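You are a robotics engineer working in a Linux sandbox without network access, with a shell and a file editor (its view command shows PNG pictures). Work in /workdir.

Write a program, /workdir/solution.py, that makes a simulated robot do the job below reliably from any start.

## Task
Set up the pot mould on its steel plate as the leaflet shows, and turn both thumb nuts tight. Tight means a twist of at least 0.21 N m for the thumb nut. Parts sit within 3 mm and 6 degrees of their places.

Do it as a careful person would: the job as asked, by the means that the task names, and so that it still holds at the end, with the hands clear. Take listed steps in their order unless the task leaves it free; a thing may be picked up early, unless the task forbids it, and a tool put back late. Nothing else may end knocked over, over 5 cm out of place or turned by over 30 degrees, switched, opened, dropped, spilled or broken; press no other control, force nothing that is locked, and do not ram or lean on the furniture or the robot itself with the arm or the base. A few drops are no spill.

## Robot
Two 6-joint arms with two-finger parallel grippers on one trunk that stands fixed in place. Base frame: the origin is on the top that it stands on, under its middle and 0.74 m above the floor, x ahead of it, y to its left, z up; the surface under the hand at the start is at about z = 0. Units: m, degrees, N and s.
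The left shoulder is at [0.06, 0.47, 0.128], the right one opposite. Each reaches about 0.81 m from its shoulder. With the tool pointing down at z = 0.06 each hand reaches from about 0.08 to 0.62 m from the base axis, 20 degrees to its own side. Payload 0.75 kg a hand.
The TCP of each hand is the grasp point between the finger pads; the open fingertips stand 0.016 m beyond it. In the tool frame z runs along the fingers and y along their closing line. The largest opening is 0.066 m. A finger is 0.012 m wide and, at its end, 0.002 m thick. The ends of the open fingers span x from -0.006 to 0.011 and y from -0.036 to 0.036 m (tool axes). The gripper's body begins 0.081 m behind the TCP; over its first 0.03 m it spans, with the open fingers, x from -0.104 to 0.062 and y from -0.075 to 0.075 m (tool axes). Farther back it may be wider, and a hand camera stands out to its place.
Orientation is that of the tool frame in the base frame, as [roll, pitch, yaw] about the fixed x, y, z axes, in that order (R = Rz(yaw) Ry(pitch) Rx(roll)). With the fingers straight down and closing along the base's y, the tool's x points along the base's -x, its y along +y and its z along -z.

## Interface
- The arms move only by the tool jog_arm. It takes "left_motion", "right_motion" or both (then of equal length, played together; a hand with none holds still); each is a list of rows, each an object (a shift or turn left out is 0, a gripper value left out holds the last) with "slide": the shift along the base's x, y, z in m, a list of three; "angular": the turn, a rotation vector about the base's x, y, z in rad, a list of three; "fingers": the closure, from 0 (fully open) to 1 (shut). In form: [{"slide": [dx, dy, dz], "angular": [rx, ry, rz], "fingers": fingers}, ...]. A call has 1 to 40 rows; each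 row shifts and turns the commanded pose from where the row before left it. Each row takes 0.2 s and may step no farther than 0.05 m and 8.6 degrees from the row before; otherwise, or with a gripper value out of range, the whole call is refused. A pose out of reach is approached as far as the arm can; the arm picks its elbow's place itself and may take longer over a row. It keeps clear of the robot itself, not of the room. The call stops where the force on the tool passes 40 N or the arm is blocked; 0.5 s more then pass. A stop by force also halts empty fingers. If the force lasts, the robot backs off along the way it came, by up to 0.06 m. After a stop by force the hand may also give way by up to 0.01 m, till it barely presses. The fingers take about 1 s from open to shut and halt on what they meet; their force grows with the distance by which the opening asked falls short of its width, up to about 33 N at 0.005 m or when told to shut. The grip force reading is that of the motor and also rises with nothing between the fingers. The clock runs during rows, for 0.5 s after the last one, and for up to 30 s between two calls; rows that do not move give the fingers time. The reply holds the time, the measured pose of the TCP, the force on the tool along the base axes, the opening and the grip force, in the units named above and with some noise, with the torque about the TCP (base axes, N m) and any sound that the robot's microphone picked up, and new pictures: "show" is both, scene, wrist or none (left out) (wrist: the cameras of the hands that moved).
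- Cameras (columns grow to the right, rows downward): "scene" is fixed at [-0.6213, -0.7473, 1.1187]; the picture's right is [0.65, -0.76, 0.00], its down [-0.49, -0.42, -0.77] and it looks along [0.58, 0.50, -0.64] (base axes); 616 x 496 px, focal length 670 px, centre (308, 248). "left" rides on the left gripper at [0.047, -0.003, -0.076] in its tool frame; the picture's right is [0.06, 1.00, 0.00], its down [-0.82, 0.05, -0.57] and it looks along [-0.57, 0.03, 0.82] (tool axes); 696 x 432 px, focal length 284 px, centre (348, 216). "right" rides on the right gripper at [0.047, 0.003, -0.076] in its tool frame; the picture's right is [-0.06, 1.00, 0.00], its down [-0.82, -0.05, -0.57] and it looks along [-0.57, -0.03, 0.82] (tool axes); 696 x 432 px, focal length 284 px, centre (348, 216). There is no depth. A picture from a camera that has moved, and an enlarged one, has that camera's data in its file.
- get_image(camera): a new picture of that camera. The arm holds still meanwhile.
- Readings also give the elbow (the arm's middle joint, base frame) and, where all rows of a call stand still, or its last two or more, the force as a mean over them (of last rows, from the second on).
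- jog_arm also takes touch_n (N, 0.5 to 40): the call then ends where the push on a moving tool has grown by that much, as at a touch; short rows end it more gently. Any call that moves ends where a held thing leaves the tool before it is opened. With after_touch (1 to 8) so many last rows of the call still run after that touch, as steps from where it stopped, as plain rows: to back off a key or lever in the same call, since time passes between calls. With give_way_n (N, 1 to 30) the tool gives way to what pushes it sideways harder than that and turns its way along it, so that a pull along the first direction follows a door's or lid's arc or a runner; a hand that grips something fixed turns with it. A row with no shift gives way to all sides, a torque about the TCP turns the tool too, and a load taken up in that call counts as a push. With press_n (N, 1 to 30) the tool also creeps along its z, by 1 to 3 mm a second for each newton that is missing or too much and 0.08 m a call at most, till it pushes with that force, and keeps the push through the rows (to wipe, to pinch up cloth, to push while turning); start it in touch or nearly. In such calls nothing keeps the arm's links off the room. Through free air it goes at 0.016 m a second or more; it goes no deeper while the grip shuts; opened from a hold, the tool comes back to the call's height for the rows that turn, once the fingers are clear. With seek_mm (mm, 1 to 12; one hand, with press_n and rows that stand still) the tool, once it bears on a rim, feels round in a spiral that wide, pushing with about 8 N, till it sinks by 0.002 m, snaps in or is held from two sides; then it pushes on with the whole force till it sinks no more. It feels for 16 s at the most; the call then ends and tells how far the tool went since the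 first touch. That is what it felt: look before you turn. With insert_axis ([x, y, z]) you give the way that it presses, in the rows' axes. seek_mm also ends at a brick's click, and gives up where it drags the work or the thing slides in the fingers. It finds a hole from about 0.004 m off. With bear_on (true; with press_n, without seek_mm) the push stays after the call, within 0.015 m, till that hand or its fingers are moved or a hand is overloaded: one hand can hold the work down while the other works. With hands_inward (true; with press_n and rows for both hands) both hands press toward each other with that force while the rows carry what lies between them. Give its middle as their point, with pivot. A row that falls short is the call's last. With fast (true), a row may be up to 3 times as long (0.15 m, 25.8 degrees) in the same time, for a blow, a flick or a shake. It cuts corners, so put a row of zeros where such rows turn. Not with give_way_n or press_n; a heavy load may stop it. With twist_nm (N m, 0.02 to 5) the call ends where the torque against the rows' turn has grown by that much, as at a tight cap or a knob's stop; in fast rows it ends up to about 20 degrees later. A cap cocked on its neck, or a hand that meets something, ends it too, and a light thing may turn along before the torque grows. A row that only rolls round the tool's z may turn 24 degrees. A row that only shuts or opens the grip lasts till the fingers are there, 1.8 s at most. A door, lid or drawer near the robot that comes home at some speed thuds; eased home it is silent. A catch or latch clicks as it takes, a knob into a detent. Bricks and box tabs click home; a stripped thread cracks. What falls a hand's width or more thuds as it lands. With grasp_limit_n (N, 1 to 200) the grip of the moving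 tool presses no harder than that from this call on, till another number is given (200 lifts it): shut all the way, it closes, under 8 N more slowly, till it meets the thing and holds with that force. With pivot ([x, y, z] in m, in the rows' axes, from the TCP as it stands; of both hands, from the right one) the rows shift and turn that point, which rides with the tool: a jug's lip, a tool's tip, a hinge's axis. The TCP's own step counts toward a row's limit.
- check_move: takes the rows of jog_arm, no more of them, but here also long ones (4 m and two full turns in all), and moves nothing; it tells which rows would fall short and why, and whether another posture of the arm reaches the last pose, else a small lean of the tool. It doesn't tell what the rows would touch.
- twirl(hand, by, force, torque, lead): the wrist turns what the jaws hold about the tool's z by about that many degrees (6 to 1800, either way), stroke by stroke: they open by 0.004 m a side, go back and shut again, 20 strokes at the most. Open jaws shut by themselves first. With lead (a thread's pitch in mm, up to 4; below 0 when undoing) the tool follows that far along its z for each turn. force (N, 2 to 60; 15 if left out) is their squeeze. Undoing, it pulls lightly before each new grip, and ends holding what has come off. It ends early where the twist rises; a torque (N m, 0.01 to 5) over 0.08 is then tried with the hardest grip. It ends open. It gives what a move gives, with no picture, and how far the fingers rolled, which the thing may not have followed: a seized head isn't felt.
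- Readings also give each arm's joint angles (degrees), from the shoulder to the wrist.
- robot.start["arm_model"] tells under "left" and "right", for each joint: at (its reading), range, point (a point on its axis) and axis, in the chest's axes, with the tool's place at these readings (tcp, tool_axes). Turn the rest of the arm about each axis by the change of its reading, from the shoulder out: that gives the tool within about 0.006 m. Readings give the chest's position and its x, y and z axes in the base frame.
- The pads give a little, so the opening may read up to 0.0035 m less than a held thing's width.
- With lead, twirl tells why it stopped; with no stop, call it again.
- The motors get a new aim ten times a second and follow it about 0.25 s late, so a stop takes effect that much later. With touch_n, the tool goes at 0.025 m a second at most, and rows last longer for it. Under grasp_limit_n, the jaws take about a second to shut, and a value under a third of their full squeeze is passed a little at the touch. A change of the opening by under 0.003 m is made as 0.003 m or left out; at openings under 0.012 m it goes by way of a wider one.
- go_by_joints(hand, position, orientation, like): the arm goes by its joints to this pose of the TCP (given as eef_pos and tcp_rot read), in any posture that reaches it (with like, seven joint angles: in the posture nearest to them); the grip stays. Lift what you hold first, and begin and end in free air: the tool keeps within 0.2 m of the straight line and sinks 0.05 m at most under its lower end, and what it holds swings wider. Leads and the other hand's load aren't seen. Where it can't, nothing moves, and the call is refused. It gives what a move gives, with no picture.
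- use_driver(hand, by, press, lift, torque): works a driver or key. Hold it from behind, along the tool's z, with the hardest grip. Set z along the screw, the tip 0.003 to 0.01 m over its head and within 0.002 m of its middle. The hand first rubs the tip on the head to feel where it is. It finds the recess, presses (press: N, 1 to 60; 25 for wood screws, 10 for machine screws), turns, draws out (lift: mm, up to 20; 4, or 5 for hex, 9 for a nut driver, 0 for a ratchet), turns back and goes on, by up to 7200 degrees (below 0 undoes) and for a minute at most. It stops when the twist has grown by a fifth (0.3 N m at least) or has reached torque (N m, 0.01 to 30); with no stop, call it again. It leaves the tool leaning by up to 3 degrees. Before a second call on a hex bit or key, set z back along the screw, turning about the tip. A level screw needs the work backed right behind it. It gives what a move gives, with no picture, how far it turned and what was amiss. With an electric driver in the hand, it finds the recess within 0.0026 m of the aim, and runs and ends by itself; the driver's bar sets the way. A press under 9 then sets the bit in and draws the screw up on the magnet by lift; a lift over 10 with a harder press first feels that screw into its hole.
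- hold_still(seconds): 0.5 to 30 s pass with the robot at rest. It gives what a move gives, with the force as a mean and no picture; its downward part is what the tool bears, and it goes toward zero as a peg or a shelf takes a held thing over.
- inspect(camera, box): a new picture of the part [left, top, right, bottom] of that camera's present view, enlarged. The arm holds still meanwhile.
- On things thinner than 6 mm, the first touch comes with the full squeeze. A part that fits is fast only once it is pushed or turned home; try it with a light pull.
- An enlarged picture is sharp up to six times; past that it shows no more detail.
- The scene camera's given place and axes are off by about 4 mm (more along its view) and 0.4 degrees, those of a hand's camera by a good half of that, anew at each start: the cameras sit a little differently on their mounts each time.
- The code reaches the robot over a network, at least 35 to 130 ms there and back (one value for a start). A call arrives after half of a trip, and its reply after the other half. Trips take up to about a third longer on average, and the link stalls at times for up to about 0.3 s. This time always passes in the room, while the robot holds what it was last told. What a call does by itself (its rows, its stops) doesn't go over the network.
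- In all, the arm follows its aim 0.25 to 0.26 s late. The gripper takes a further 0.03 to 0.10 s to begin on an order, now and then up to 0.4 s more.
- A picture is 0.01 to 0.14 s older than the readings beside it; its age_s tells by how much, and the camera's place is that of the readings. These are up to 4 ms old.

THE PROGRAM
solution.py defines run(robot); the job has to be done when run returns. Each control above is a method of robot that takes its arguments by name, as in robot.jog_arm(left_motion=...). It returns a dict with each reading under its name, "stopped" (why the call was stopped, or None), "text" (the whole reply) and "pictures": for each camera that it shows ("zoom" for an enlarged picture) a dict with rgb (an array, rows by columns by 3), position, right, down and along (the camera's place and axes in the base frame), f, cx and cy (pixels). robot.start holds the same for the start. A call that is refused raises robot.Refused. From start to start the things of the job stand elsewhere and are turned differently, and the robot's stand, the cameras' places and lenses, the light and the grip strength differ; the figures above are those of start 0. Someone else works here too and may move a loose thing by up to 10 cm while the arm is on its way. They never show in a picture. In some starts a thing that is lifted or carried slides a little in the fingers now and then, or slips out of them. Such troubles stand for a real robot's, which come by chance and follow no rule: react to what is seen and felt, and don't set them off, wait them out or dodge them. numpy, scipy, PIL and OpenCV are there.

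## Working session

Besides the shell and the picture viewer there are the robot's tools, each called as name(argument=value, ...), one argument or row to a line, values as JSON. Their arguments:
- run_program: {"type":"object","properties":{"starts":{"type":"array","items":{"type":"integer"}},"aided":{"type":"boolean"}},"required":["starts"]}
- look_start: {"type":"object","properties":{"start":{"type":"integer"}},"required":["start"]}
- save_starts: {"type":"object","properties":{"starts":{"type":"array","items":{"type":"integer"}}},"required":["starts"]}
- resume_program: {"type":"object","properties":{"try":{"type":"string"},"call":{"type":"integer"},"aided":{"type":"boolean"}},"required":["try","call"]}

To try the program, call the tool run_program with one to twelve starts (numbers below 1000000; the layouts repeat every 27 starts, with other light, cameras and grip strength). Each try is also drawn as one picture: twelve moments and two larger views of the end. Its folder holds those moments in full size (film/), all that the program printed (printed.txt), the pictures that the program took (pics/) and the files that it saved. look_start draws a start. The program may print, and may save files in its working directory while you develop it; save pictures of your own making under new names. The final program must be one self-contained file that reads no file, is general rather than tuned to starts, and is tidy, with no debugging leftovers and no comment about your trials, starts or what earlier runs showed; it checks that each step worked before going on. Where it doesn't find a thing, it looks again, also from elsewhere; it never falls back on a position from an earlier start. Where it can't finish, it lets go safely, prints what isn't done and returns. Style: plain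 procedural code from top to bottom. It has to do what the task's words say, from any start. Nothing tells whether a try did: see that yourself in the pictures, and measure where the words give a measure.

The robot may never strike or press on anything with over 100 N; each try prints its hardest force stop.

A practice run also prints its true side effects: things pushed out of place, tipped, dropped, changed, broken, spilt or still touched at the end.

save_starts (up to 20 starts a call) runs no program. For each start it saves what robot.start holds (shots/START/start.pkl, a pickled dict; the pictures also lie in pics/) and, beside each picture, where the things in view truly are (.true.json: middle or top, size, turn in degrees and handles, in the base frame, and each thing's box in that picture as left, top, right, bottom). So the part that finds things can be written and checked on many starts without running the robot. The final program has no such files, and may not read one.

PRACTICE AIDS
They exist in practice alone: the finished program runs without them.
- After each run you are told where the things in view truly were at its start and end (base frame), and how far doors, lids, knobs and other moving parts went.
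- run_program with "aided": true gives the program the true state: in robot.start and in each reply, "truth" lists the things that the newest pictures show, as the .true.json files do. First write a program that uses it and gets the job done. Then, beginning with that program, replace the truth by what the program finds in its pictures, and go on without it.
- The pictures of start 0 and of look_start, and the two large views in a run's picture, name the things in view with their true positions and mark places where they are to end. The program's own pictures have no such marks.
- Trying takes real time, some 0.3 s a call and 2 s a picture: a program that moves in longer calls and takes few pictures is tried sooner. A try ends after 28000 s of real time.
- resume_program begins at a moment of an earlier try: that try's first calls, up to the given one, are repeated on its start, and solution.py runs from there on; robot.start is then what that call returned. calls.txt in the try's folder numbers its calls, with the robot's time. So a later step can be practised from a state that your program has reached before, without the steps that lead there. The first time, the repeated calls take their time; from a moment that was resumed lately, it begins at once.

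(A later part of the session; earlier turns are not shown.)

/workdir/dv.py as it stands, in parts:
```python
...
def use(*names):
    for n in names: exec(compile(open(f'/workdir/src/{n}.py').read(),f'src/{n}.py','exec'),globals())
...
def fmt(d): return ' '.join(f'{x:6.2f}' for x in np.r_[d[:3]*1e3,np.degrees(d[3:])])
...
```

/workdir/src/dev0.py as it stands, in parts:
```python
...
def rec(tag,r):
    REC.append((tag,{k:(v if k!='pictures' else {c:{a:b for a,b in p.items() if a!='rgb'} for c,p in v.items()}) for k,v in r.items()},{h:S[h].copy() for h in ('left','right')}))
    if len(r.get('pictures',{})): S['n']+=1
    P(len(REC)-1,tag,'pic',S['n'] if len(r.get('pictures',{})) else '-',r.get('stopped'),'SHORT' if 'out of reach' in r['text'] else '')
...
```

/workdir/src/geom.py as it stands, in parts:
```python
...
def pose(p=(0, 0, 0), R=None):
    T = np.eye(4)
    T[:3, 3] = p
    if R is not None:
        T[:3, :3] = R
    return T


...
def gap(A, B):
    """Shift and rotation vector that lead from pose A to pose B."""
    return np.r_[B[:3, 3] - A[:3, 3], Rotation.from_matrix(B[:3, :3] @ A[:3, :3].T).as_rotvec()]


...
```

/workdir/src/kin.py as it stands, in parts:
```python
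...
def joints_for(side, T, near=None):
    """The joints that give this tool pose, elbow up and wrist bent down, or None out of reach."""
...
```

```bash
cd /workdir; cat t4.py; echo ------; cat t5.py; echo -----; cat t7.py; echo ----; cat src/e3.py; python3 - <<'E'
import pickle
s=pickle.load(open('shots/0/start.pkl','rb'))
print(s.keys()); print(s['text'][:3000]); print(s['arm_model']['left'])
import json
for t in json.load(open('shots/0/pics/000_scene.true.json')): print(t)
E
```

```text
import dv; dv.use('shapes','kin')
from dv import *
import time
def read(r,h): return pose(r[h+'_eef_pos'],Rotation.from_euler('xyz',r[h+'_tcp_rot'],degrees=True).as_matrix())
PO=dict(zip((11,14,23,17,24,10),pickle.load(open('poses.pkl','rb'))))
K={'long':'long wall','end':'end wall'}
OUT={}
for s in (10,24,14):
    R=loadrun(f'runs/008_start{s}')
    B=[node(T@(spin('z',22.5) if k=='nut' else np.eye(4)) if 0 else T,SHAPES[K.get(k,k)]) for k,T in PO[s][1]]
    for b,(k,T) in zip(B,PO[s][1]):
        if k=='nut': b['T']=T@spin('z',22.5)
    for h in('left','right'):
        r0=R[0][1]; hand=node(np.eye(4)); M0=inv(read(r0,h))@camera_pose(r0['pictures'][h]); cam=node(M0,None,hand)
        F=[node(pose((0,k*.033,0)),FINGERS[k],hand) for k in(-1,1)]
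        vs=[make_view(r['pictures'][h],cam) for tag,r,c in R[::5] if h in r.get('pictures',{})][:4]
        g=np.arange(-6,6.1,1); G=pose_grid(np.eye(4),np.zeros(3),g,g,g,[0],[0],[0])
        sc=sum(edge_scores(v,f,[],G@f['T'],2)[0] for f in F for v in vs[:2]); cam['T']=inv(G[sc.argmax()])@M0
        res=fit(vs,F,[],[(cam,M0,spread(2.5,0.02))],[1,.6,.4]); print(s,h,'mount',fmt(gap(M0,cam['T'])),res[1].round(2))
        rows=[]; ims=[]
        for tag,r,c in R:
            if tag!=h: continue
            t0=time.time()
            Tr=camera_pose(r['pictures'][h])@inv(M0); hand['T']=Tr; v=make_view(r['pictures'][h],cam); eye=world(cam)[:3,3]
            g=np.arange(-7,7.1,.7); G=pose_grid(np.eye(4),eye,[0],[0],[0],g,g,np.arange(-6,6.1,1.5))
            sc=sum(edge_scores(v,b,B+F,G@b['T'],3,120)[0] for b in B); hand['T']=inv(G[sc.argmax()])@Tr
            C,m,n=fit([v],B,B+F,[(hand,hand['T'],spread(15,3))],[8,5,3,2,1.5])
            ok=(m*n).sum()/max(1,n.sum()); rows.append(dict(Tr=Tr,T=hand['T'],C=C,cmd=c[h],ok=ok,n=n.sum(),stopped=r['stopped'],short='out of reach' in r['text'] or 'short' in r['text'],F=r[h+'_wrist_force']))
            ims.append(draw(v,B,B+F))
            if s==24: print(np.degrees(joints_for(h,Tr)).round(0),fmt(gap(Tr,hand['T'])),f'ok {ok:.2f} n {n.sum():.0f} sd {np.sqrt(np.diag(C))[:3].max()*1e3:.2f} t {time.time()-t0:.1f}') if len(rows)<17 else 0
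        OUT[s,h]=rows
        if s==24 and h=='left': montage(ims[::9],2)
pickle.dump(OUT,open('hands.pkl','wb'))
------
import dv; dv.use('kin')
from dv import *
O=pickle.load(open('hands.pkl','rb'))
np.set_printoptions(precision=2,suppress=True,linewidth=170)
def levers(h,q):
    F=joint_frames(h,q); g=np.array([0,0,-1.])
    pts=[(F[1]@[0.01,0,0.2,1])[:3],(F[2]@[0,0,0.15,1])[:3],(F[5]@[0,0,0.09,1])[:3]]; m=[0.8,0.9,0.9]; own=[1,2,5]
    ax=[2,1,1,2,1,2]
    return np.array([sum(m[k]*9.8*np.cross(pts[k]-F[j][:3,3],g)@F[j][:3,ax[j]] for k in range(3) if own[k]>=j) for j in range(6)])
for (s,h),rows in O.items():
    Q=np.array([joints_for(h,r['Tr']) for r in rows]); dq=np.diff(Q,axis=0,prepend=Q[:1]); sg=np.sign(dq); TQ=np.array([levers(h,q) for q in Q])
    good=np.array([r['ok']>.7 and r['n']>300 for r in rows]); good[0]=False
    for name,use_ in (('off',[1,0,0,1,1]),('all',[1,1,1,1,1])):
        sig=np.r_[np.radians([3]*6)*use_[0],np.radians([1e-3,.5,.5,1,2,1e-3])*use_[1],np.radians([.3]*6)*use_[2],spread(1,.3)*use_[3],spread(3,.3)*use_[4]]+1e-9
        def pred(x,i): return nudged(np.eye(4),x[24:30])@tool_pose(h,Q[i]+x[:6]+x[6:12]*TQ[i]+x[12:18]*sg[i])@nudged(np.eye(4),x[18:24])
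        def errs(x): return np.array([gap(pred(x,i),rows[i]['T']) for i in range(len(rows)) if good[i]])
        r=least_squares(lambda z:np.r_[z,(errs(z*sig)/spread(.4,.12)).ravel()],np.zeros(30),method='lm'); x=r.x*sig
        print(s,h,name,good.sum(),'rms',fmt(np.sqrt((errs(x)**2).mean(0))))
        if name=='all': print('     off',np.degrees(x[:6]),'sag',np.degrees(x[6:12]),'play',np.degrees(x[12:18]),'\n     tool',fmt(x[18:24]),'base',fmt(x[24:30]))
-----
from dv import *
def V(s):
    p=pickle.load(open(f'shots/{s}/start.pkl','rb'))['pictures']['scene']; return make_view(p,node(camera_pose(p)))
def tri(obs):
    A=np.zeros((3,3));b=np.zeros(3)
    for s,u in obs:
        v=V(s); o=world(v['camera'])[:3,3]; d=unproj(v,u,-1)-o; d/=np.linalg.norm(d); M=np.eye(3)-np.outer(d,d); A+=M;b+=M@o
    return np.linalg.solve(A,b).round(3)
print('start7 table corners',[unproj(V(7),u,0).round(3) for u in [(70,102),(6,447),(603,133),(615,487)]])
print('start4',[unproj(V(4),u,0).round(3) for u in [(63,468),(30,140),(598,9)]])
print('start0',[unproj(V(0),u,0).round(3) for u in [(37,272),(247,130)]])
ims=[]
for s in (0,7,22,16):
    v=V(s); im=v['rgb'].astype(np.uint8).copy()
    for P,c in (([(0,0,0),(0,0,.06),(-.2,0,.5),(-.19,0,.66),(-.08,0,.66)],(0,255,0)),([(0,.62,0),(.7,.62,0),(.7,.62,.3),(0,.62,.3)],(255,0,0))):
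        cv2.polylines(im,[project(v,np.array(P))[0].round().astype(np.int32)],False,c,1)
    ims.append(im)
montage(ims,2)
----
def run(robot):
    init(robot)
    for h in('left','right'): S[h]=read(robot.start,h)
    rng=np.random.default_rng(int(robot.start['left_eef_pos'][0]*1e4))
    def jgo(h,q1,tag):
        q0=joints_for(h,S[h]); n=1
        while True:
            Ts=[tool_pose(h,q0+(q1-q0)*k/n) for k in range(n+1)]; d=np.array([gap(a,b) for a,b in zip(Ts,Ts[1:])])
            if np.linalg.norm(d[:,:3],axis=1).max()<0.035 and np.linalg.norm(d[:,3:],axis=1).max()<0.14: break
            n+=1
        r=robot.jog_arm(**{h+'_motion':[{'slide':list(x[:3]),'angular':list(x[3:])} for x in d]+[{}]*2},show='wrist'); S[h]=Ts[-1]; rec(tag,r)
    T=[t for t in robot.start['truth']]; pl=thing('mould plate')['centre']
    for h,o in(('left','right'),('right','left')):
        sg=1 if h=='left' else -1
        jgo(o,joints_for(o,upright([0.3,-sg*0.42,0.3],180)),'park')
        k=0
        while k<22:
            c=np.array(pl) if k<14 else np.array([0.25,sg*0.26,0])
            tilt=rng.uniform(0,35) if k%2 else 0
            p=c+rng.uniform(-1,1,3)*[.07,.1,0]; p[2]=rng.uniform(.15,.25)
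            az=np.degrees(np.arctan2(*(p-SHOULDER[h])[1::-1]))
            M=pose(p)@spin('z',az)@spin('y',-tilt)@spin('z',180+rng.uniform(-80,80))@spin('x',180)
            M[:3,3]-=M[:3,2]*0.0+np.array([np.cos(np.radians(az)),np.sin(np.radians(az)),0])*np.tan(np.radians(tilt))*p[2]
            q=joints_for(h,M)
            if q is None or not(.5<q[2]<2.7 and .4<q[4]<2.1 and q[1]<1.15 and abs(q[3])<1.3) or M[0,3]>0.36 or M[0,3]<0.17: continue
            jgo(h,q,h); k+=1
            if k in(3,9,):
                for i in range(6):
                    q=joints_for(h,S[h]); jgo(h,q+np.radians(rng.choice([-1.5,1.5],6)),h)
        jgo(h,joints_for(h,upright([0.3,sg*0.3,0.25],180)),h)
    save()
dict_keys(['stopped', 'text', 'time_s', 'left_eef_pos', 'left_tcp_rot', 'left_wrist_force', 'left_torque', 'left_gripper_width', 'left_grasp_force', 'left_joint angles', 'left_elbow', 'right_eef_pos', 'right_tcp_rot', 'right_wrist_force', 'right_torque', 'right_gripper_width', 'right_grasp_force', 'right_joint angles', 'right_elbow', 'chest position', 'chest axes', 'pictures', 'arm_model'])
time_s: 0.0
left_eef_pos: [0.3305, 0.1294, 0.2515]
left_tcp_rot: [179.4, -0.4, -179.9]
left_wrist_force: [0.9, -0.5, -0.9]
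left_torque: [0.03, 0.01, 0.0]
left_gripper_width: 0.066
left_grasp_force: 0.1
left_joint angles: [51.6, 16.5, 0.0, 63.5, 0.0, 100.8, 51.6]
left_elbow: [0.148, 0.3591, 0.399]
right_eef_pos: [0.3357, -0.1135, 0.2513]
right_tcp_rot: [-179.3, -0.4, -179.9]
right_wrist_force: [-0.1, 0.5, 0.1]
right_torque: [0.0, 0.06, 0.01]
right_gripper_width: 0.066
right_grasp_force: 0.0
right_joint angles: [52.3, 20.3, 0.0, 57.8, 0.0, 102.8, 52.2]
right_elbow: [0.158, -0.3428, 0.3889]
chest position: [0.0002, -0.0001, 0.1279]
chest axes: [[1.0, 0.0004, 0.0], [-0.0004, 1.0, 0.0], [0.0, 0.0, 1.0]]
{'at': [51.57, 16.47, 0.0, 63.45, 0.03, 100.81, 51.55], 'range': [[-175.0, 175.0], [-104.0, 70.0], [0.0, 0.0], [2.0, 178.0], [-175.0, 175.0], [-105.0, 126.0], [-175.0, 175.0]], 'point': [[0.06, 0.47, -0.048], [0.06, 0.47, 0.0], [0.06, 0.47, 0.0], [0.1484, 0.3586, 0.2708], [0.2708, 0.2044, 0.3058], [0.332, 0.1273, 0.3233], [0.3311, 0.1283, 0.2186]], 'axis': [[0.0, 0.0, -1.0], [0.7833, 0.6216, 0.0], [0.0, 0.0, 0.0], [0.7833, 0.6216, 0.0], [-0.612, 0.7712, -0.1749], [0.7834, 0.6215, -0.0006], [0.0084, -0.0097, 0.9999]], 'slides': [False, False, False, False, False, False, False], 'tcp': [0.3304, 0.1292, 0.1236], 'tool_axes': [[-1.0, -0.0005, 0.0076], [-0.0004, 1.0, 0.0097], [-0.0076, 0.0097, -0.9999]]}
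time_s
things
```

View /workdir/start0/pics/000_scene.png

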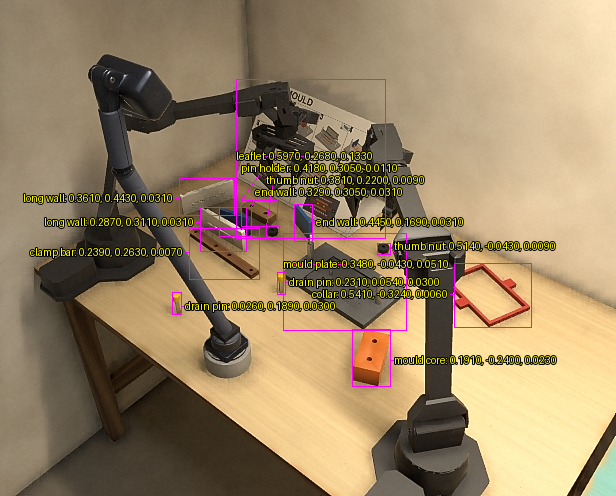

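```bash
cd /workdir; python3 -c "
import json
for t in json.load(open('shots/0/pics/000_scene.true.json'))['things']: print(t)
"; cat > t8.py <<'E'
import dv; dv.use('kin')
from dv import *
import matplotlib
E
python3 -c "import matplotlib; print(matplotlib.__version__)"
cat > t8.py <<'E'
import dv; dv.use('kin')
from dv import *
np.set_printoptions(precision=2,suppress=True,linewidth=170)
def read(r,h): return pose(r[h+'_eef_pos'],Rotation.from_euler('xyz',r[h+'_tcp_rot'],degrees=True).as_matrix())
R=pickle.load(open('runs/009_start10/rec.pkl','rb'))
h='right'
rows=[(t,np.degrees(joints_for(h,c[h])),np.degrees(joints_for(h,read(r,h))),np.array(r[h+'_joint angles']),r['time_s'],r[h+'_wrist_force']) for t,r,c in R[2:]]
q0=rows[0][1]
for t,c,q,j,tm,F in rows[:62]: print(t,c-q0,q-q0,tm,F)
E
python3 t8.py
```

```text
{'name': 'mould plate', 'centre': [0.348, -0.043, 0.051], 'size': [0.26, 0.16, 0.102], 'yaw': -93.0, 'tilt': 0, 'foot_top_z': [0.0, 0.102], 'box': [283, 233, 406, 330]}
{'name': 'mould core', 'centre': [0.191, -0.24, 0.023], 'size': [0.108, 0.056, 0.046], 'yaw': -156.0, 'tilt': 0, 'foot_top_z': [0.0, 0.046], 'box': [352, 329, 390, 386]}
{'name': 'long wall', 'centre': [0.361, 0.443, 0.031], 'size': [0.156, 0.016, 0.062], 'yaw': -18.0, 'tilt': 0, 'foot_top_z': [0.0, 0.062], 'box': [179, 178, 234, 215]}
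{'name': 'end wall', 'centre': [0.329, 0.305, 0.031], 'size': [0.087, 0.01, 0.062], 'yaw': -76.0, 'tilt': 0, 'foot_top_z': [0.0, 0.062], 'box': [219, 207, 251, 236]}
{'name': 'long wall', 'centre': [0.287, 0.311, 0.031], 'size': [0.156, 0.016, 0.062], 'yaw': -90.0, 'tilt': 0, 'foot_top_z': [0.0, 0.062], 'box': [200, 207, 246, 251]}
{'name': 'end wall', 'centre': [0.445, 0.169, 0.031], 'size': [0.087, 0.01, 0.062], 'yaw': -113.0, 'tilt': 0, 'foot_top_z': [0.0, 0.062], 'box': [294, 204, 312, 241]}
{'name': 'collar', 'centre': [0.541, -0.324, 0.006], 'size': [0.173, 0.169, 0.012], 'yaw': -112.0, 'tilt': 0, 'foot_top_z': [0.0, 0.012], 'box': [454, 263, 531, 327]}
{'name': 'clamp bar', 'centre': [0.239, 0.263, 0.007], 'size': [0.244, 0.026, 0.014], 'yaw': 86.0, 'tilt': 0, 'foot_top_z': [0.0, 0.014], 'box': [189, 228, 259, 279]}
{'name': 'drain pin', 'centre': [0.231, 0.054, 0.03], 'size': [0.018, 0.018, 0.06], 'yaw': 130.0, 'tilt': 0, 'foot_top_z': [0.0, 0.06], 'box': [277, 272, 285, 294]}
{'name': 'drain pin', 'centre': [0.026, 0.189, 0.03], 'size': [0.018, 0.018, 0.06], 'yaw': 117.0, 'tilt': 0, 'foot_top_z': [0.0, 0.06], 'box': [172, 292, 181, 314]}
{'name': 'thumb nut', 'centre': [0.381, 0.22, 0.009], 'size': [0.032, 0.032, 0.018], 'yaw': -89.0, 'tilt': 0, 'foot_top_z': [0.0, 0.018], 'box': [266, 226, 279, 237]}
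{'name': 'thumb nut', 'centre': [0.514, -0.043, 0.009], 'size': [0.032, 0.032, 0.018], 'yaw': -148.0, 'tilt': 0, 'foot_top_z': [0.0, 0.018], 'box': [377, 243, 390, 254]}
{'name': 'pin holder', 'centre': [0.418, 0.305, 0.011], 'size': [0.1, 0.036, 0.022], 'yaw': -90.0, 'tilt': 0, 'foot_top_z': [0.0, 0.022], 'box': [241, 200, 277, 226]}
{'name': 'leaflet', 'centre': [0.597, 0.268, 0.133], 'size': [0.42, 0.193, 0.265], 'yaw': -91.0, 'tilt': 0, 'foot_top_z': [0.0, 0.265], 'box': [236, 79, 385, 238]}
go [0. 0. 0. 0. 0. 0.] [ 0.04 -1.55  2.89 -0.02 -1.11 -0.16] 4.5 [-15.6, -26.9, -7.8]
ramp0 [ 0.1   0.25 -0.2   0.1   0.12  0.1 ] [ 0.08 -1.67  3.2   0.02 -1.76 -0.11] 5.3 [1.5, -0.6, 4.0]
ramp0 [ 0.2   0.5  -0.4   0.2   0.24  0.2 ] [ 0.22 -1.09  2.54 -0.05 -1.36  0.01] 6.1 [-14.9, -28.2, -10.8]
ramp0 [ 0.3   0.75 -0.6   0.3   0.36  0.3 ] [ 0.31 -0.86  2.31 -0.02 -1.22  0.11] 6.9 [-15.0, -26.0, -9.6]
ramp0 [ 0.4   1.   -0.8   0.4   0.48  0.4 ] [ 0.39 -0.91  2.38  0.12 -1.28  0.21] 7.7 [-9.6, -17.6, -5.6]
ramp0 [ 0.5   1.25 -1.    0.5   0.6   0.5 ] [ 0.43 -0.62  2.07  0.16 -1.12  0.37] 8.5 [-5.4, -11.7, -2.9]
ramp0 [ 0.6   1.5  -1.2   0.6   0.72  0.6 ] [ 0.59 -0.51  2.08  0.2  -1.11  0.43] 9.4 [-3.8, -8.4, 0.0]
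ramp0 [ 0.7   1.75 -1.4   0.7   0.84  0.7 ] [ 0.64  0.44  0.75  0.38 -0.05  0.53] 10.2 [-14.9, -26.6, -8.7]
ramp0 [ 0.8   2.   -1.6   0.8   0.96  0.8 ] [ 0.78  0.52  0.81  0.44 -0.28  0.68] 11.1 [6.4, 9.4, 8.0]
ramp0 [ 0.9   2.25 -1.8   0.9   1.08  0.9 ] [ 0.88  0.45  1.76  0.57 -0.96  0.8 ] 12.0 [-7.1, -11.9, -3.3]
ramp0 [ 1.   2.5 -2.   1.   1.2  1. ] [ 0.91  0.55  1.57  0.66 -0.83  0.85] 12.8 [-6.6, -12.3, -2.5]
ramp0 [ 1.1   2.75 -2.2   1.1   1.32  1.1 ] [ 0.99  0.75  1.48  0.82 -0.61  0.97] 13.6 [-13.8, -25.1, -8.7]
ramp0 [ 1.2   3.   -2.4   1.2   1.44  1.2 ] [ 1.1   1.01  0.92  0.97 -0.36  1.11] 14.4 [4.1, 4.3, 5.6]
ramp0 [ 1.1   2.75 -2.2   1.1   1.32  1.1 ] [ 1.1   0.99  1.    0.96 -0.41  1.01] 15.2 [-3.5, -5.9, -0.3]
ramp0 [ 1.   2.5 -2.   1.   1.2  1. ] [ 1.1   0.97  1.28  0.96 -0.67  1.  ] 16.0 [7.9, 15.6, 6.4]
ramp0 [ 0.9   2.25 -1.8   0.9   1.08  0.9 ] [ 1.08  0.87  1.38  0.96 -0.67  0.99] 16.8 [-15.0, -25.0, -10.2]
ramp0 [ 0.8   2.   -1.6   0.8   0.96  0.8 ] [0.9  0.99 0.14 1.03 0.14 0.84] 17.7 [-2.1, -3.7, 0.7]
ramp0 [ 0.7   1.75 -1.4   0.7   0.84  0.7 ] [ 0.73  1.15  0.22  0.97 -0.01  0.65] 18.5 [8.6, 15.8, 7.9]
ramp0 [ 0.6   1.5  -1.2   0.6   0.72  0.6 ] [ 0.74  0.96  1.55  0.58 -0.9   0.55] 19.3 [12.2, 23.4, 7.9]
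ramp0 [ 0.5   1.25 -1.    0.5   0.6   0.5 ] [ 0.72  1.04  1.5   0.62 -0.8   0.55] 20.1 [13.4, 24.3, 7.8]
ramp0 [ 0.4   1.   -0.8   0.4   0.48  0.4 ] [ 0.64  1.    1.61  0.25 -0.84  0.39] 20.9 [13.0, 25.4, 6.9]
ramp0 [ 0.3   0.75 -0.6   0.3   0.36  0.3 ] [ 0.63  0.95  1.78  0.15 -1.01  0.25] 21.7 [5.5, 11.0, -0.2]
ramp0 [ 0.2   0.5  -0.4   0.2   0.24  0.2 ] [ 0.49  0.63  2.65  0.1  -1.48  0.29] 22.6 [18.8, 32.6, 8.6]
ramp0 [ 0.1   0.25 -0.2   0.1   0.12  0.1 ] [ 0.25  0.73  2.43  0.1  -1.36  0.26] 23.4 [12.3, 20.8, 2.7]
ramp0 [0. 0. 0. 0. 0. 0.] [ 0.16  0.74  1.91  0.1  -0.84  0.27] 24.2 [-6.4, -9.0, -9.0]
ramp0 [-0.1  -0.25  0.2  -0.1  -0.12 -0.1 ] [ 0.15  0.69  1.74 -0.39 -0.8   0.26] 25.0 [16.3, 27.1, 7.0]
ramp0 [-0.2  -0.5   0.4  -0.2  -0.24 -0.2 ] [-0.03  0.66  1.57 -0.34 -0.68  0.09] 25.9 [15.0, 25.9, 6.2]
ramp0 [-0.3  -0.75  0.6  -0.3  -0.36 -0.3 ] [-0.12  0.58  1.62 -0.33 -0.87  0.  ] 26.7 [3.3, 6.0, -5.0]
ramp0 [-0.4  -1.    0.8  -0.4  -0.48 -0.4 ] [-0.21 -0.59  3.11 -0.42 -1.83 -0.1 ] 27.5 [18.2, 32.6, 9.2]
ramp0 [-0.5  -1.25  1.   -0.5  -0.6  -0.5 ] [-0.39 -0.7   3.39 -0.42 -2.01 -0.28] 28.3 [8.4, 15.0, -0.2]
ramp0 [-0.6  -1.5   1.2  -0.6  -0.72 -0.6 ] [-0.49 -0.77  3.44 -0.62 -1.86 -0.42] 29.2 [-2.9, -4.8, -8.6]
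ramp0 [-0.7  -1.75  1.4  -0.7  -0.84 -0.7 ] [-0.46 -0.62  2.75 -0.79 -1.42 -0.43] 30.2 [2.2, 4.6, -5.1]
ramp0 [-0.8  -2.    1.6  -0.8  -0.96 -0.8 ] [-0.56 -0.97  2.82 -0.79 -1.74 -0.64] 31.0 [17.8, 30.7, 9.2]
ramp0 [-0.9  -2.25  1.8  -0.9  -1.08 -0.9 ] [-0.64 -1.07  2.92 -0.83 -1.87 -0.82] 31.8 [6.3, 13.2, -1.6]
ramp0 [-1.  -2.5  2.  -1.  -1.2 -1. ] [-0.86 -1.33  3.06 -1.05 -1.78 -0.99] 32.7 [19.0, 30.9, 9.1]
ramp0 [-1.1  -2.75  2.2  -1.1  -1.32 -1.1 ] [-0.9  -1.58  3.42 -1.17 -2.08 -1.15] 33.5 [6.5, 11.9, -2.3]
ramp0 [-1.2  -3.    2.4  -1.2  -1.44 -1.2 ] [-0.99 -1.62  3.39 -1.17 -2.02 -1.24] 34.4 [4.1, 6.1, -3.0]
ramp0 [-1.1  -2.75  2.2  -1.1  -1.32 -1.1 ] [-0.99 -1.62  3.31 -1.17 -1.94 -1.25] 35.2 [-1.1, -1.6, -7.7]
ramp0 [-1.  -2.5  2.  -1.  -1.2 -1. ] [-1.   -1.67  3.43 -1.17 -2.   -1.25] 36.0 [16.5, 25.5, 7.7]
ramp0 [-0.9  -2.25  1.8  -0.9  -1.08 -0.9 ] [-0.99 -1.64  3.54 -0.97 -1.89 -1.29] 36.9 [3.5, 3.6, -3.4]
ramp0 [-0.8  -2.    1.6  -0.8  -0.96 -0.8 ] [-0.94 -1.64  3.49 -0.97 -1.84 -1.15] 37.8 [14.0, 21.3, 6.2]
ramp0 [-0.7  -1.75  1.4  -0.7  -0.84 -0.7 ] [-0.81 -1.68  3.6  -0.95 -2.14 -1.02] 38.7 [15.6, 23.3, 9.1]
ramp0 [-0.6  -1.5   1.2  -0.6  -0.72 -0.6 ] [-0.6  -1.8   3.82 -0.98 -2.37 -0.81] 39.5 [14.9, 22.8, 8.2]
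ramp0 [-0.5  -1.25  1.   -0.5  -0.6  -0.5 ] [-0.57 -1.85  3.37 -0.81 -1.77 -0.85] 40.3 [-4.6, -7.0, -3.9]
ramp0 [-0.4  -1.    0.8  -0.4  -0.48 -0.4 ] [-0.49 -1.62  2.57 -0.79 -1.42 -0.68] 41.1 [-8.9, -16.4, -6.6]
ramp0 [-0.3  -0.75  0.6  -0.3  -0.36 -0.3 ] [-0.33 -1.65  2.6  -0.74 -1.5  -0.5 ] 42.0 [-2.0, -4.4, -0.9]
ramp0 [-0.2  -0.5   0.4  -0.2  -0.24 -0.2 ] [-0.3  -1.71  2.47 -0.6  -1.34 -0.44] 42.8 [-2.0, -5.7, -0.6]
ramp0 [-0.1  -0.25  0.2  -0.1  -0.12 -0.1 ] [-0.13 -1.77  2.63 -0.6  -1.44 -0.27] 43.6 [-5.1, -10.9, -1.9]
ramp0 [0. 0. 0. 0. 0. 0.] [-0.04 -1.52  2.62 -0.16 -1.42 -0.08] 44.4 [-15.2, -28.1, -10.2]
ramp0 [0. 0. 0. 0. 0. 0.] [-0.06 -1.63  2.84 -0.02 -1.57 -0.17] 45.2 [-17.7, -27.3, -10.7]
ramp0 [0. 0. 0. 0. 0. 0.] [-0.07 -1.55  2.67 -0.02 -1.48 -0.17] 46.0 [-14.3, -24.7, -9.3]
ramp0 [0. 0. 0. 0. 0. 0.] [-0.06 -1.49  2.54 -0.02 -1.41 -0.16] 46.8 [-13.4, -23.5, -9.8]
ramp0 [0. 0. 0. 0. 0. 0.] [-0.06 -1.49  2.54 -0.02 -1.41 -0.16] 47.6 [-13.0, -22.6, -8.6]
rand0 [ 0.01  1.44 -0.85  0.54 -0.3  -0.09] [-0.04 -0.41  2.17  0.23 -1.74  0.01] 48.6 [-13.9, -24.3, -8.6]
rand0 [ 0.39 -0.29  0.12 -0.57  0.41  0.05] [ 0.28 -0.52  2.86 -0.52 -1.48  0.16] 49.6 [11.0, 18.5, 3.4]
rand0 [-0.2   0.92 -0.47 -0.06 -0.59 -0.12] [ 0.06 -0.5   2.79 -0.35 -2.49  0.08] 50.6 [7.5, 13.6, 7.3]
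rand0 [-0.36 -0.76  0.6  -0.26 -0.02  0.58] [-0.14 -0.63  3.34 -0.36 -2.1   0.49] 51.6 [15.6, 26.8, 6.9]
rand0 [ 0.55  0.72  0.1  -0.27 -0.54  0.56] [ 0.3  -0.63  3.71 -0.22 -2.51  0.55] 52.7 [11.7, 18.8, 8.8]
rand0 [ 0.02 -1.23  0.3   0.33  0.18  0.5 ] [ 0.28 -0.5   2.73 -0.12 -1.03  0.64] 53.7 [-4.1, -4.9, -9.8]
rand0 [-0.55  0.09 -0.1  -0.53  0.23  0.42] [-0.37 -0.69  3.07 -0.61 -1.56  0.39] 54.8 [10.9, 18.4, 6.6]
rand0 [ 0.11 -0.77  0.82  0.01  0.02  0.3 ] [-0.14 -0.56  2.76 -0.03 -1.18  0.35] 55.8 [5.2, 6.6, -1.9]
rand0 [-0.42  1.02  0.44  0.34 -0.49  0.36] [-0.12 -0.56  2.8  -0.1  -1.49  0.35] 56.8 [-4.1, -6.1, -0.3]Traceback (most recent call last):
  File "<string>", line 1, in <module>
    import matplotlib; print(matplotlib.__version__)
    ^^^^^^^^^^^^^^^^^
ModuleNotFoundError: No module named 'matplotlib'
```

```bash
cd /workdir; cat >> t8.py <<'E'
E
cat > t8.py <<'E'
import dv; dv.use('kin')
from dv import *
np.set_printoptions(precision=2,suppress=True,linewidth=200)
def read(r,h): return pose(r[h+'_eef_pos'],Rotation.from_euler('xyz',r[h+'_tcp_rot'],degrees=True).as_matrix())
R=pickle.load(open('runs/009_start10/rec.pkl','rb'))
h='right'
rows=[(t,np.degrees(joints_for(h,c[h])),np.degrees(joints_for(h,read(r,h))),np.array(r[h+'_joint angles']),gap(c[h],read(r,h)),r[h+'_wrist_force']) for t,r,c in R[2:]]
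rows=rows[93:]
q0=rows[0][1]; print(q0,rows[0][3])
for t,c,q,j,g,F in rows[:75]: print(t,c-q0,q-q0,fmt(g),np.round(F).astype(int))
E
python3 t8.py
```

```text
[ 42.51  -4.37 110.21   0.    74.16  42.51] [ 42.5  -4.1   0.  109.9   0.2  74.9  42.2]
go [0. 0. 0. 0. 0. 0.] [ 0.    0.18 -0.28  0.19  0.75 -0.25]  -1.30  -0.30   0.40  -0.30   0.60   0.20 [11 11  4]
ramp1 [ 0.1   0.25 -0.2   0.1   0.12  0.1 ] [-0.03  0.06 -0.16  0.2   0.61 -0.28]  -1.17  -1.61   0.91  -0.16   0.31   0.23 [10 10  4]
ramp1 [ 0.2   0.5  -0.4   0.2   0.24  0.2 ] [-0.01  0.05 -0.15  0.2   0.61 -0.27]  -1.14  -2.73   1.33  -0.11   0.12   0.26 [9 8 3]
ramp1 [ 0.3   0.75 -0.6   0.3   0.36  0.3 ] [ 0.01  0.01 -0.15  0.41  0.72  0.  ]  -1.91  -3.44   1.95   0.04   0.13  -0.02 [ 4  2 -2]
ramp1 [ 0.4   1.   -0.8   0.4   0.48  0.4 ] [ 0.11  0.01 -0.12  0.49  0.63  0.28]  -2.17  -3.85   2.28   0.18  -0.06  -0.19 [ 0 -2 -5]
ramp1 [ 0.5   1.25 -1.    0.5   0.6   0.5 ] [ 0.16  0.03 -0.17  0.49  0.65  0.33]  -2.13  -4.66   2.81   0.23  -0.25  -0.17 [-2 -4 -4]
ramp1 [ 0.6   1.5  -1.2   0.6   0.72  0.6 ] [ 0.32  0.   -0.58  0.57  1.16  0.47]  -2.59  -4.78   5.44   0.28  -0.34  -0.14 [-9 -9 -6]
ramp1 [ 0.7   1.75 -1.4   0.7   0.84  0.7 ] [ 0.35  0.03 -0.65  0.57  1.2   0.51]  -2.44  -5.59   6.08   0.32  -0.53  -0.11 [-6 -7 -4]
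ramp1 [ 0.8   2.   -1.6   0.8   0.96  0.8 ] [ 0.49  0.42 -0.96  0.85  1.42  0.67]  -2.78  -4.80   5.91   0.37  -0.32  -0.19 [-10 -10  -6]
ramp1 [ 0.9   2.25 -1.8   0.9   1.08  0.9 ] [ 0.59  0.52 -0.98  0.92  1.4   0.65]  -3.03  -5.21   5.86   0.42  -0.41  -0.06 [ -8 -10  -5]
ramp1 [ 1.   2.5 -2.   1.   1.2  1. ] [ 0.8   0.59 -1.04  0.85  1.46  0.88]  -3.46  -5.52   6.20   0.37  -0.60  -0.04 [-8 -9 -4]
ramp1 [ 1.1   2.75 -2.2   1.1   1.32  1.1 ] [ 0.76  1.14 -1.56  1.21  1.79  0.85]  -2.80  -4.83   6.15   0.43  -0.29  -0.11 [-10 -10  -6]
ramp1 [ 1.2   3.   -2.4   1.2   1.44  1.2 ] [ 0.76  1.3  -1.67  1.2   1.89  0.86]  -2.43  -5.75   6.30   0.38  -0.37  -0.08 [-8 -9 -4]
ramp1 [ 1.1   2.75 -2.2   1.1   1.32  1.1 ] [ 0.76  1.33 -1.69  1.2   1.88  0.86]  -2.50  -4.53   5.75   0.33  -0.19  -0.11 [-7 -7 -2]
ramp1 [ 1.   2.5 -2.   1.   1.2  1. ] [ 0.78  1.3  -1.68  1.13  1.82  0.89]  -2.46  -3.42   5.40   0.28  -0.10  -0.13 [-3 -2 -1]
ramp1 [ 0.9   2.25 -1.8   0.9   1.08  0.9 ] [ 0.78  1.3  -1.58  1.13  1.72  0.89]  -2.73  -2.41   4.46   0.23   0.09  -0.16 [ 0  1 -1]
ramp1 [ 0.8   2.   -1.6   0.8   0.96  0.8 ] [ 0.77  1.31 -1.61  1.13  1.75  0.88]  -2.78  -1.30   4.11   0.18   0.28  -0.19 [-1  1  0]
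ramp1 [ 0.7   1.75 -1.4   0.7   0.84  0.7 ] [ 0.78  1.28 -1.56  0.85  1.44  0.86]  -1.74  -0.29   3.58   0.13   0.07  -0.11 [6 7 3]
ramp1 [ 0.6   1.5  -1.2   0.6   0.72  0.6 ] [ 0.59  1.25 -1.55  0.84  1.46  0.77]  -1.19  -0.08   3.24   0.08   0.26  -0.24 [7 7 3]
ramp1 [ 0.5   1.25 -1.    0.5   0.6   0.5 ] [ 0.58  1.34 -1.5   0.61  1.52  0.52]  -1.13   0.14   2.01  -0.27   0.45   0.04 [10 10  4]
ramp1 [ 0.4   1.   -0.8   0.4   0.48  0.4 ] [ 0.23  1.22 -1.16  0.68  1.24  0.25]  -0.57  -0.55   0.58  -0.22   0.64  -0.09 [10 12  2]
ramp1 [ 0.3   0.75 -0.6   0.3   0.36  0.3 ] [ 0.33  0.76 -0.66  0.55  0.77  0.28]  -1.51  -0.04   0.25  -0.06   0.43  -0.02 [12 11  4]
ramp1 [ 0.2   0.5  -0.4   0.2   0.24  0.2 ] [ 0.23  0.39 -0.54  0.56  0.73  0.28]  -1.74   0.27   1.33   0.09   0.42  -0.15 [10 11  3]
ramp1 [ 0.1   0.25 -0.2   0.1   0.12  0.1 ] [ 0.01  0.25 -0.5   0.56  0.84 -0.03]  -1.47   0.09   1.51   0.04   0.61  -0.07 [11 11  2]
ramp1 [ 0.  0.  0. -0.  0.  0.] [-0.04 -0.19 -0.06  0.06  0.61 -0.05]  -1.40  -1.30   1.40  -0.20   0.30   0.00 [12 11  3]
ramp1 [-0.1  -0.25  0.2  -0.1  -0.12 -0.1 ] [-0.07 -0.22 -0.03  0.2   0.61 -0.13]  -1.82  -0.09   0.99  -0.14   0.59  -0.03 [10 10  2]
ramp1 [-0.2  -0.5   0.4  -0.2  -0.24 -0.2 ] [-0.2  -0.56  0.34  0.08  0.16 -0.32]  -1.44  -0.07   0.68   0.01   0.38   0.05 [11 11  4]
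ramp1 [-0.3  -0.75  0.6  -0.3  -0.36 -0.3 ] [-0.31 -0.8   0.54  0.15  0.13 -0.35]  -2.05   0.14   0.58   0.07   0.57  -0.08 [10 10  3]
ramp1 [-0.4  -1.    0.8  -0.4  -0.48 -0.4 ] [-0.67 -0.91  0.53  0.09  0.18 -0.69]  -0.76  -0.55   0.87   0.03   0.66  -0.11 [ 9 10  0]
ramp1 [-0.5  -1.25  1.   -0.5  -0.6  -0.5 ] [-0.7  -1.3   0.84 -0.42  0.02 -0.59]  -0.47  -1.54   1.08  -0.21   0.35  -0.14 [11 10  4]
ramp1 [-0.6  -1.5   1.2  -0.6  -0.72 -0.6 ] [-0.74 -1.45  0.91 -0.41 -0.04 -0.63]  -0.57  -0.72   1.18  -0.15   0.44  -0.17 [10 10  3]
ramp1 [-0.7  -1.75  1.4  -0.7  -0.84 -0.7 ] [-0.85 -1.64  1.09 -0.48 -0.12 -0.72]  -0.67  -0.71   0.89  -0.19   0.54  -0.19 [9 9 2]
ramp1 [-0.8  -2.    1.6  -0.8  -0.96 -0.8 ] [-1.11 -1.85  1.18 -0.38 -0.21 -1.51]  -0.16  -0.60   1.20  -0.03   0.63   0.28 [10 10  3]
ramp1 [-0.9  -2.25  1.8  -0.9  -1.08 -0.9 ] [-1.12 -2.14  1.39 -0.45 -0.2  -1.51]  -0.95  -0.49   1.42  -0.07   0.72   0.25 [ 9 10  2]
ramp1 [-1.  -2.5  2.  -1.  -1.2 -1. ] [-1.18 -2.57  1.72 -0.93 -0.49 -1.44]  -0.34  -1.38   1.74  -0.20   0.31   0.22 [10 10  3]
ramp1 [-1.1  -2.75  2.2  -1.1  -1.32 -1.1 ] [-1.28 -2.6   1.79 -0.85 -0.6  -1.56]  -0.22  -0.47   1.16  -0.14   0.50   0.20 [10 10  2]
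ramp1 [-1.2  -3.    2.4  -1.2  -1.44 -1.2 ] [-1.49 -2.81  1.86 -0.83 -0.61 -1.87]   0.10  -0.46   1.59  -0.08   0.59   0.27 [10 10  3]
ramp1 [-1.1  -2.75  2.2  -1.1  -1.32 -1.1 ] [-1.5  -2.85  1.93 -0.83 -0.63 -1.88]  -0.02  -1.77   1.86  -0.04   0.40   0.30 [11 10  4]
ramp1 [-1.  -2.5  2.  -1.  -1.2 -1. ] [-1.48 -2.86  1.96 -0.83 -0.65 -1.87]  -0.04  -2.88   2.14  -0.00   0.21   0.33 [7 5 2]
ramp1 [-0.9  -2.25  1.8  -0.9  -1.08 -0.9 ] [-1.34 -2.86  1.94 -0.84 -0.63 -1.62]  -0.45  -3.39   2.62   0.03   0.02   0.26 [6 5 1]
ramp1 [-0.8  -2.    1.6  -0.8  -0.96 -0.8 ] [-1.22 -2.87  1.99 -0.55 -0.65 -1.58]  -1.56  -3.40   2.80   0.27   0.03   0.29 [3 2 0]
ramp1 [-0.7  -1.75  1.4  -0.7  -0.84 -0.7 ] [-0.97 -2.84  1.88 -0.56 -0.56 -1.23]  -2.17  -3.31   3.59   0.31  -0.16   0.22 [-2 -4 -4]
ramp1 [-0.6  -1.5   1.2  -0.6  -0.72 -0.6 ] [-1.   -2.81  1.74 -0.49 -0.38 -1.28]  -2.07  -4.32   4.48   0.35  -0.25   0.24 [-8 -8 -6]
ramp1 [-0.5  -1.25  1.   -0.5  -0.6  -0.5 ] [-0.79 -2.87  1.73 -0.56 -0.38 -1.05]  -2.57  -4.74   5.28   0.39  -0.54   0.27 [-9 -9 -6]
ramp1 [-0.4  -1.    0.8  -0.4  -0.48 -0.4 ] [-0.57 -2.74  1.63 -0.57 -0.41 -0.83]  -2.76  -4.55   5.47   0.43  -0.74   0.30 [-8 -9 -4]
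ramp1 [-0.3  -0.75  0.6  -0.3  -0.36 -0.3 ] [-0.53 -2.33  1.26 -0.31 -0.01 -0.45]  -2.95  -4.46   5.48   0.37  -0.43  -0.08 [-8 -8 -5]
ramp1 [-0.2  -0.5   0.4  -0.2  -0.24 -0.2 ] [-0.54 -2.35  1.26 -0.23 -0.06 -0.48]  -2.84  -5.27   5.98   0.51  -0.62  -0.05 [-6 -6 -2]
ramp1 [-0.1  -0.25  0.2  -0.1  -0.12 -0.1 ] [-0.54 -1.81  0.8   0.04  0.3  -0.55]  -2.42  -4.89   5.69   0.46  -0.31  -0.02 [-9 -8 -7]
ramp1 [ 0.  0.  0. -0.  0.  0.] [-0.5  -1.77  0.75  0.04  0.32 -0.51]  -2.30  -5.70   6.20   0.50  -0.50   0.00 [-6 -8 -2]
ramp1 [ 0.  0.  0. -0.  0.  0.] [-0.54 -1.8   0.75  0.12  0.27 -0.58]  -2.20  -5.60   6.30   0.60  -0.50   0.00 [-6 -7 -3]
ramp1 [ 0.  0.  0. -0.  0.  0.] [-0.53 -1.79  0.72  0.12  0.29 -0.56]  -2.20  -5.50   6.40   0.60  -0.50   0.00 [-5 -7 -3]
ramp1 [ 0.  0.  0. -0.  0.  0.] [-0.48 -1.78  0.66  0.12  0.35 -0.51]  -2.30  -5.20   6.70   0.60  -0.50   0.00 [-5 -5 -3]
ramp1 [ 0.  0.  0. -0.  0.  0.] [-0.38 -1.7   0.61  0.04  0.39 -0.49]  -2.40  -4.90   6.50   0.50  -0.50   0.10 [-6 -6 -2]
rand1 [-0.46 -0.45 -0.98  0.12 -0.38 -0.28] [-0.8  -1.63 -0.17  0.32  0.19 -0.9 ]  -3.94  -5.30   2.53   0.00   0.26   0.22 [-8 -6 -6]
rand1 [-0.25 -1.29  0.58  0.18  0.17 -0.56] [-0.8  -1.65  0.18  0.34  0.64 -0.89]   1.77  -1.82   4.06   0.31  -0.12  -0.25 [9 8 2]
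rand1 [-0.08  0.59 -0.82 -0.14 -0.77 -0.5 ] [-0.57 -1.19  0.15  0.08 -0.23 -0.9 ]  -4.07  -6.50   5.20   0.33  -0.07  -0.15 [-8 -9 -4]
rand1 [-0.34 -0.27 -0.09  0.46 -0.29 -0.57] [-0.6  -1.16  0.14  0.66 -0.07 -1.07]  -1.16  -2.12   3.89   0.43  -0.21   0.20 [ 2  2 -1]
rand1 [ 0.39 -1.4  -0.98  0.56  0.41 -0.19] [-0.19 -1.64 -0.19  0.78  0.87 -0.59]  -2.32  -5.57  -2.79  -0.53   0.89  -0.24 [ 2  0 -8]
rand1 [-0.44 -0.36 -0.39  0.45 -0.13 -0.5 ] [-0.6  -1.7  -0.11  0.74  0.36 -0.6 ]  -2.80  -2.43   6.17   0.59  -0.24  -0.13 [3 4 5]
rand1 [ 0.51  0.39 -0.92 -0.46 -0.05 -0.49] [ 0.14 -1.37 -0.17 -0.15  0.32 -0.72]  -3.53  -4.71   6.18   0.65  -0.26  -0.22 [-6 -6 -3]
rand1 [ 0.16  0.37 -1.12  0.37  0.46  0.5 ] [-0.   -1.33 -0.26  0.7   0.71 -0.08]  -4.42  -3.81   5.35   0.64  -0.23   0.34 [-8 -6 -5]
rand1 [ 0.2   0.62 -0.81 -0.57 -0.7   0.56] [ 0.05 -1.16 -0.26 -0.02  0.07  0.15]  -5.18  -3.45   7.33   0.70   0.02   0.11 [-6 -4  0]
rand1 [ 0.17  1.43 -0.36  0.31 -0.7  -0.4 ] [ 0.03 -0.44 -0.27  0.56 -0.18 -0.52]  -2.18  -1.96  10.28   1.04  -0.77  -0.09 [1 2 7]
rand1 [-0.27  0.16  0.14 -0.   -0.12  0.09] [-0.27 -0.44 -0.08  0.39  0.04 -0.58]  -0.68   1.16   4.51   0.72  -0.23   0.56 [7 7 2]
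rand1 [ 0.56 -0.13  0.81 -0.53 -0.18  0.07] [ 0.07 -0.43  0.5  -0.17  0.34 -0.58]   0.74  -1.40   3.20   0.31   0.19   0.06 [10  7  2]
rand1 [ 0.14 -0.8  -0.24  0.54  0.24  0.1 ] [ 0.14 -1.04  0.49  0.51  0.64 -0.1 ]  -3.63  -3.53  -2.37  -0.63   0.64   0.20 [ 1  2 -5]
rand1 [-0.52 -1.43 -0.69 -0.43  0.77 -0.6 ] [-0.93 -1.47 -0.06  0.24  1.19 -1.09]  -3.33  -2.98  -3.05  -0.19   1.19  -0.08 [-2  1 -9]
rand1 [-0.16 -1.41  0.34 -0.54 -0.69 -0.5 ] [-0.59 -1.62  0.02 -0.12  0.11 -1.06]  -0.36  -1.68   2.74   0.10   0.47   0.02 [10  9  5]
rand1 [-0.27  0.24  0.73 -0.28 -0.35  0.39] [-0.45 -1.54  0.76 -0.26  0.05  0.22]  -1.04  -2.18   9.86   0.92  -0.99  -0.01 [2 1 7]
rand1 [ 0.3  -1.19  0.74  0.4  -0.52  0.15] [-0.12 -1.53  0.8   0.47  0.04  0.06]  -0.38  -3.15   1.55  -0.14   0.26  -0.33 [7 5 0]
rand1 [-0.36 -0.82 -0.01  0.03 -0.03  0.05] [-0.27 -1.58  0.69  0.17  0.33 -0.32]  -4.41  -2.63   0.66  -0.11   0.32   0.42 [-4 -3 -9]
rand1 [-0.34  0.89 -0.53  0.5   0.02 -0.24] [-0.4  -0.64  0.05  0.59  0.62 -0.55]  -4.13  -3.71   5.80   0.31  -0.20   0.24 [-10  -8  -6]
rand1 [-0.39 -0.05 -0.3   0.15 -0.   -0.56] [-0.37 -0.66  0.02  0.29  0.65 -0.45]  -3.43  -2.29   1.83  -0.14   0.36  -0.12 [-2  0 -5]
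rand1 [ 0.4  -1.43  0.79  0.38  0.68  0.2 ] [-0.16 -1.62  0.55  0.59  0.95 -0.41]   1.69  -1.66   2.19   0.25   0.03  -0.01 [11  9  1]
rand1 [-0.41 -0.19 -0.15  0.16 -0.19  0.21] [-0.46 -1.62  0.36  0.31  0.85 -0.24]  -5.17  -4.36   5.50   0.04   0.18   0.36 [-10  -8  -4]
```

```bash
cd /workdir; cat > t8.py <<'E'
import dv; dv.use('kin')
from dv import *
np.set_printoptions(precision=2,suppress=True,linewidth=200)
R=pickle.load(open('runs/009_start10/rec.pkl','rb'))
h='right'
rows=[(t,np.degrees(joints_for(h,c[h])),np.array(r[h+'_joint angles'])[[0,1,3,4,5,6]]) for t,r,c in R[2:]][93:]
for t,c,j in rows[:53]: print(t,(c-j))
print(R[100][1]['text'])
E
python3 t8.py; ls runs/008_start10/pics | head -20
```

```text
go [ 0.01 -0.27  0.31 -0.2  -0.74  0.31]
ramp1 [ 0.11  0.08  0.11 -0.1  -0.62  0.41]
ramp1 [ 0.21  0.33 -0.19  0.   -0.4   0.51]
ramp1 [ 0.31  0.58 -0.39 -0.2  -0.28  0.41]
ramp1 [ 0.31  0.93 -0.59 -0.1  -0.16  0.21]
ramp1 [ 0.31  1.18 -0.79  0.   -0.14  0.21]
ramp1 [ 0.31  1.43 -0.49  0.   -0.42  0.21]
ramp1 [ 0.31  1.58 -0.69  0.1  -0.3   0.31]
ramp1 [ 0.31  1.53 -0.59 -0.1  -0.48  0.21]
ramp1 [ 0.31  1.58 -0.69  0.   -0.36  0.31]
ramp1 [ 0.21  1.83 -0.89  0.1  -0.24  0.21]
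ramp1 [ 0.31  1.48 -0.59 -0.1  -0.52  0.31]
ramp1 [ 0.41  1.63 -0.79  0.   -0.4   0.41]
ramp1 [ 0.31  1.38 -0.49 -0.1  -0.52  0.31]
ramp1 [ 0.21  1.13 -0.29 -0.2  -0.64  0.21]
ramp1 [ 0.11  0.88 -0.09 -0.3  -0.76  0.11]
ramp1 [ 0.01  0.63  0.11 -0.4  -0.88  0.01]
ramp1 [-0.09  0.38  0.31 -0.2  -0.7  -0.09]
ramp1 [ 0.01  0.13  0.51 -0.3  -0.82 -0.19]
ramp1 [-0.09 -0.12  0.51 -0.1  -0.94  0.01]
ramp1 [ 0.11 -0.37  0.51 -0.3  -0.76  0.21]
ramp1 [ 0.01 -0.12  0.11 -0.3  -0.38  0.11]
ramp1 [ 0.01  0.03  0.21 -0.4  -0.5   0.01]
ramp1 [ 0.11 -0.12  0.31 -0.5  -0.62  0.11]
ramp1 [ 0.01  0.13  0.11 -0.1  -0.64  0.11]
ramp1 [ 0.01 -0.12  0.31 -0.3  -0.76  0.11]
ramp1 [ 0.01  0.03  0.21 -0.3  -0.48  0.21]
ramp1 [ 0.01 -0.02  0.21 -0.4  -0.5   0.11]
ramp1 [ 0.31 -0.17  0.31 -0.5  -0.62  0.31]
ramp1 [ 0.21 -0.02  0.21 -0.1  -0.64  0.21]
ramp1 [ 0.11 -0.17  0.41 -0.2  -0.66  0.11]
ramp1 [ 0.11 -0.22  0.41 -0.3  -0.78  0.01]
ramp1 [ 0.31 -0.17  0.41 -0.4  -0.8   0.71]
ramp1 [ 0.21 -0.12  0.51 -0.5  -0.92  0.71]
ramp1 [ 0.21 -0.07  0.41 -0.1  -0.74  0.51]
ramp1 [ 0.21 -0.22  0.51 -0.3  -0.76  0.51]
ramp1 [ 0.31 -0.27  0.71 -0.4  -0.88  0.71]
ramp1 [ 0.41 -0.02  0.41 -0.3  -0.76  0.81]
ramp1 [ 0.51  0.23  0.21 -0.2  -0.64  0.91]
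ramp1 [ 0.41  0.48  0.01 -0.1  -0.52  0.81]
ramp1 [ 0.41  0.73 -0.29 -0.3  -0.4   0.81]
ramp1 [ 0.31  0.98 -0.39 -0.1  -0.28  0.61]
ramp1 [ 0.31  1.23 -0.49 -0.1  -0.36  0.71]
ramp1 [ 0.31  1.48 -0.59  0.   -0.24  0.61]
ramp1 [ 0.21  1.63 -0.69  0.1  -0.12  0.51]
ramp1 [ 0.31  1.48 -0.59 -0.1  -0.3   0.31]
ramp1 [ 0.31  1.73 -0.79  0.   -0.18  0.41]
ramp1 [ 0.41  1.48 -0.49 -0.2  -0.46  0.51]
ramp1 [ 0.51  1.73 -0.69 -0.1  -0.34  0.61]
ramp1 [ 0.51  1.73 -0.59 -0.1  -0.34  0.61]
ramp1 [ 0.51  1.73 -0.59 -0.1  -0.34  0.61]
ramp1 [ 0.51  1.73 -0.59 -0.1  -0.34  0.61]
ramp1 [ 0.41  1.63 -0.59 -0.1  -0.34  0.61]
time_s: 95.6
left_eef_pos: [0.2986, 0.4209, 0.3039]
left_tcp_rot: [-179.2, -0.1, -180.0]
left_wrist_force: [0.9, -0.8, 0.4]
left_torque: [0.0, 0.04, 0.01]
left_gripper_width: 0.0661
left_grasp_force: 0.1
left_joint angles: [11.0, -20.2, 0.0, 96.0, 0.8, 104.2, 11.2]
left_elbow: [0.0131, 0.479, 0.4301]
right_eef_pos: [0.2972, -0.2491, 0.1507]
right_tcp_rot: [180.0, -0.7, 179.7]
right_wrist_force: [-2.4, -4.0, -4.4]
right_torque: [-0.07, -0.02, 0.02]
right_gripper_width: 0.0661
right_grasp_force: 0.0
right_joint angles: [42.7, -4.3, 0.0, 110.0, 0.5, 74.9, 42.8]
right_elbow: [0.0872, -0.445, 0.4321]
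right joints allow a turn about the tool's z of: [130.0, -210.0]
chest position: [-0.0, -0.0001, 0.1279]
chest axes: [[1.0, 0.0, 0.0], [0.0, 1.0, 0.0], [0.0, 0.0, 1.0]]
000_left.json
000_left.png
000_right.json
000_right.png
000_scene.json
000_scene.png
001_right.json
001_right.png
002_left.json
002_left.png
004_left.json
004_left.png
005_left.json
005_left.png
007_left.json
007_left.png
008_left.json
008_left.png
009_left.json
009_left.png
```

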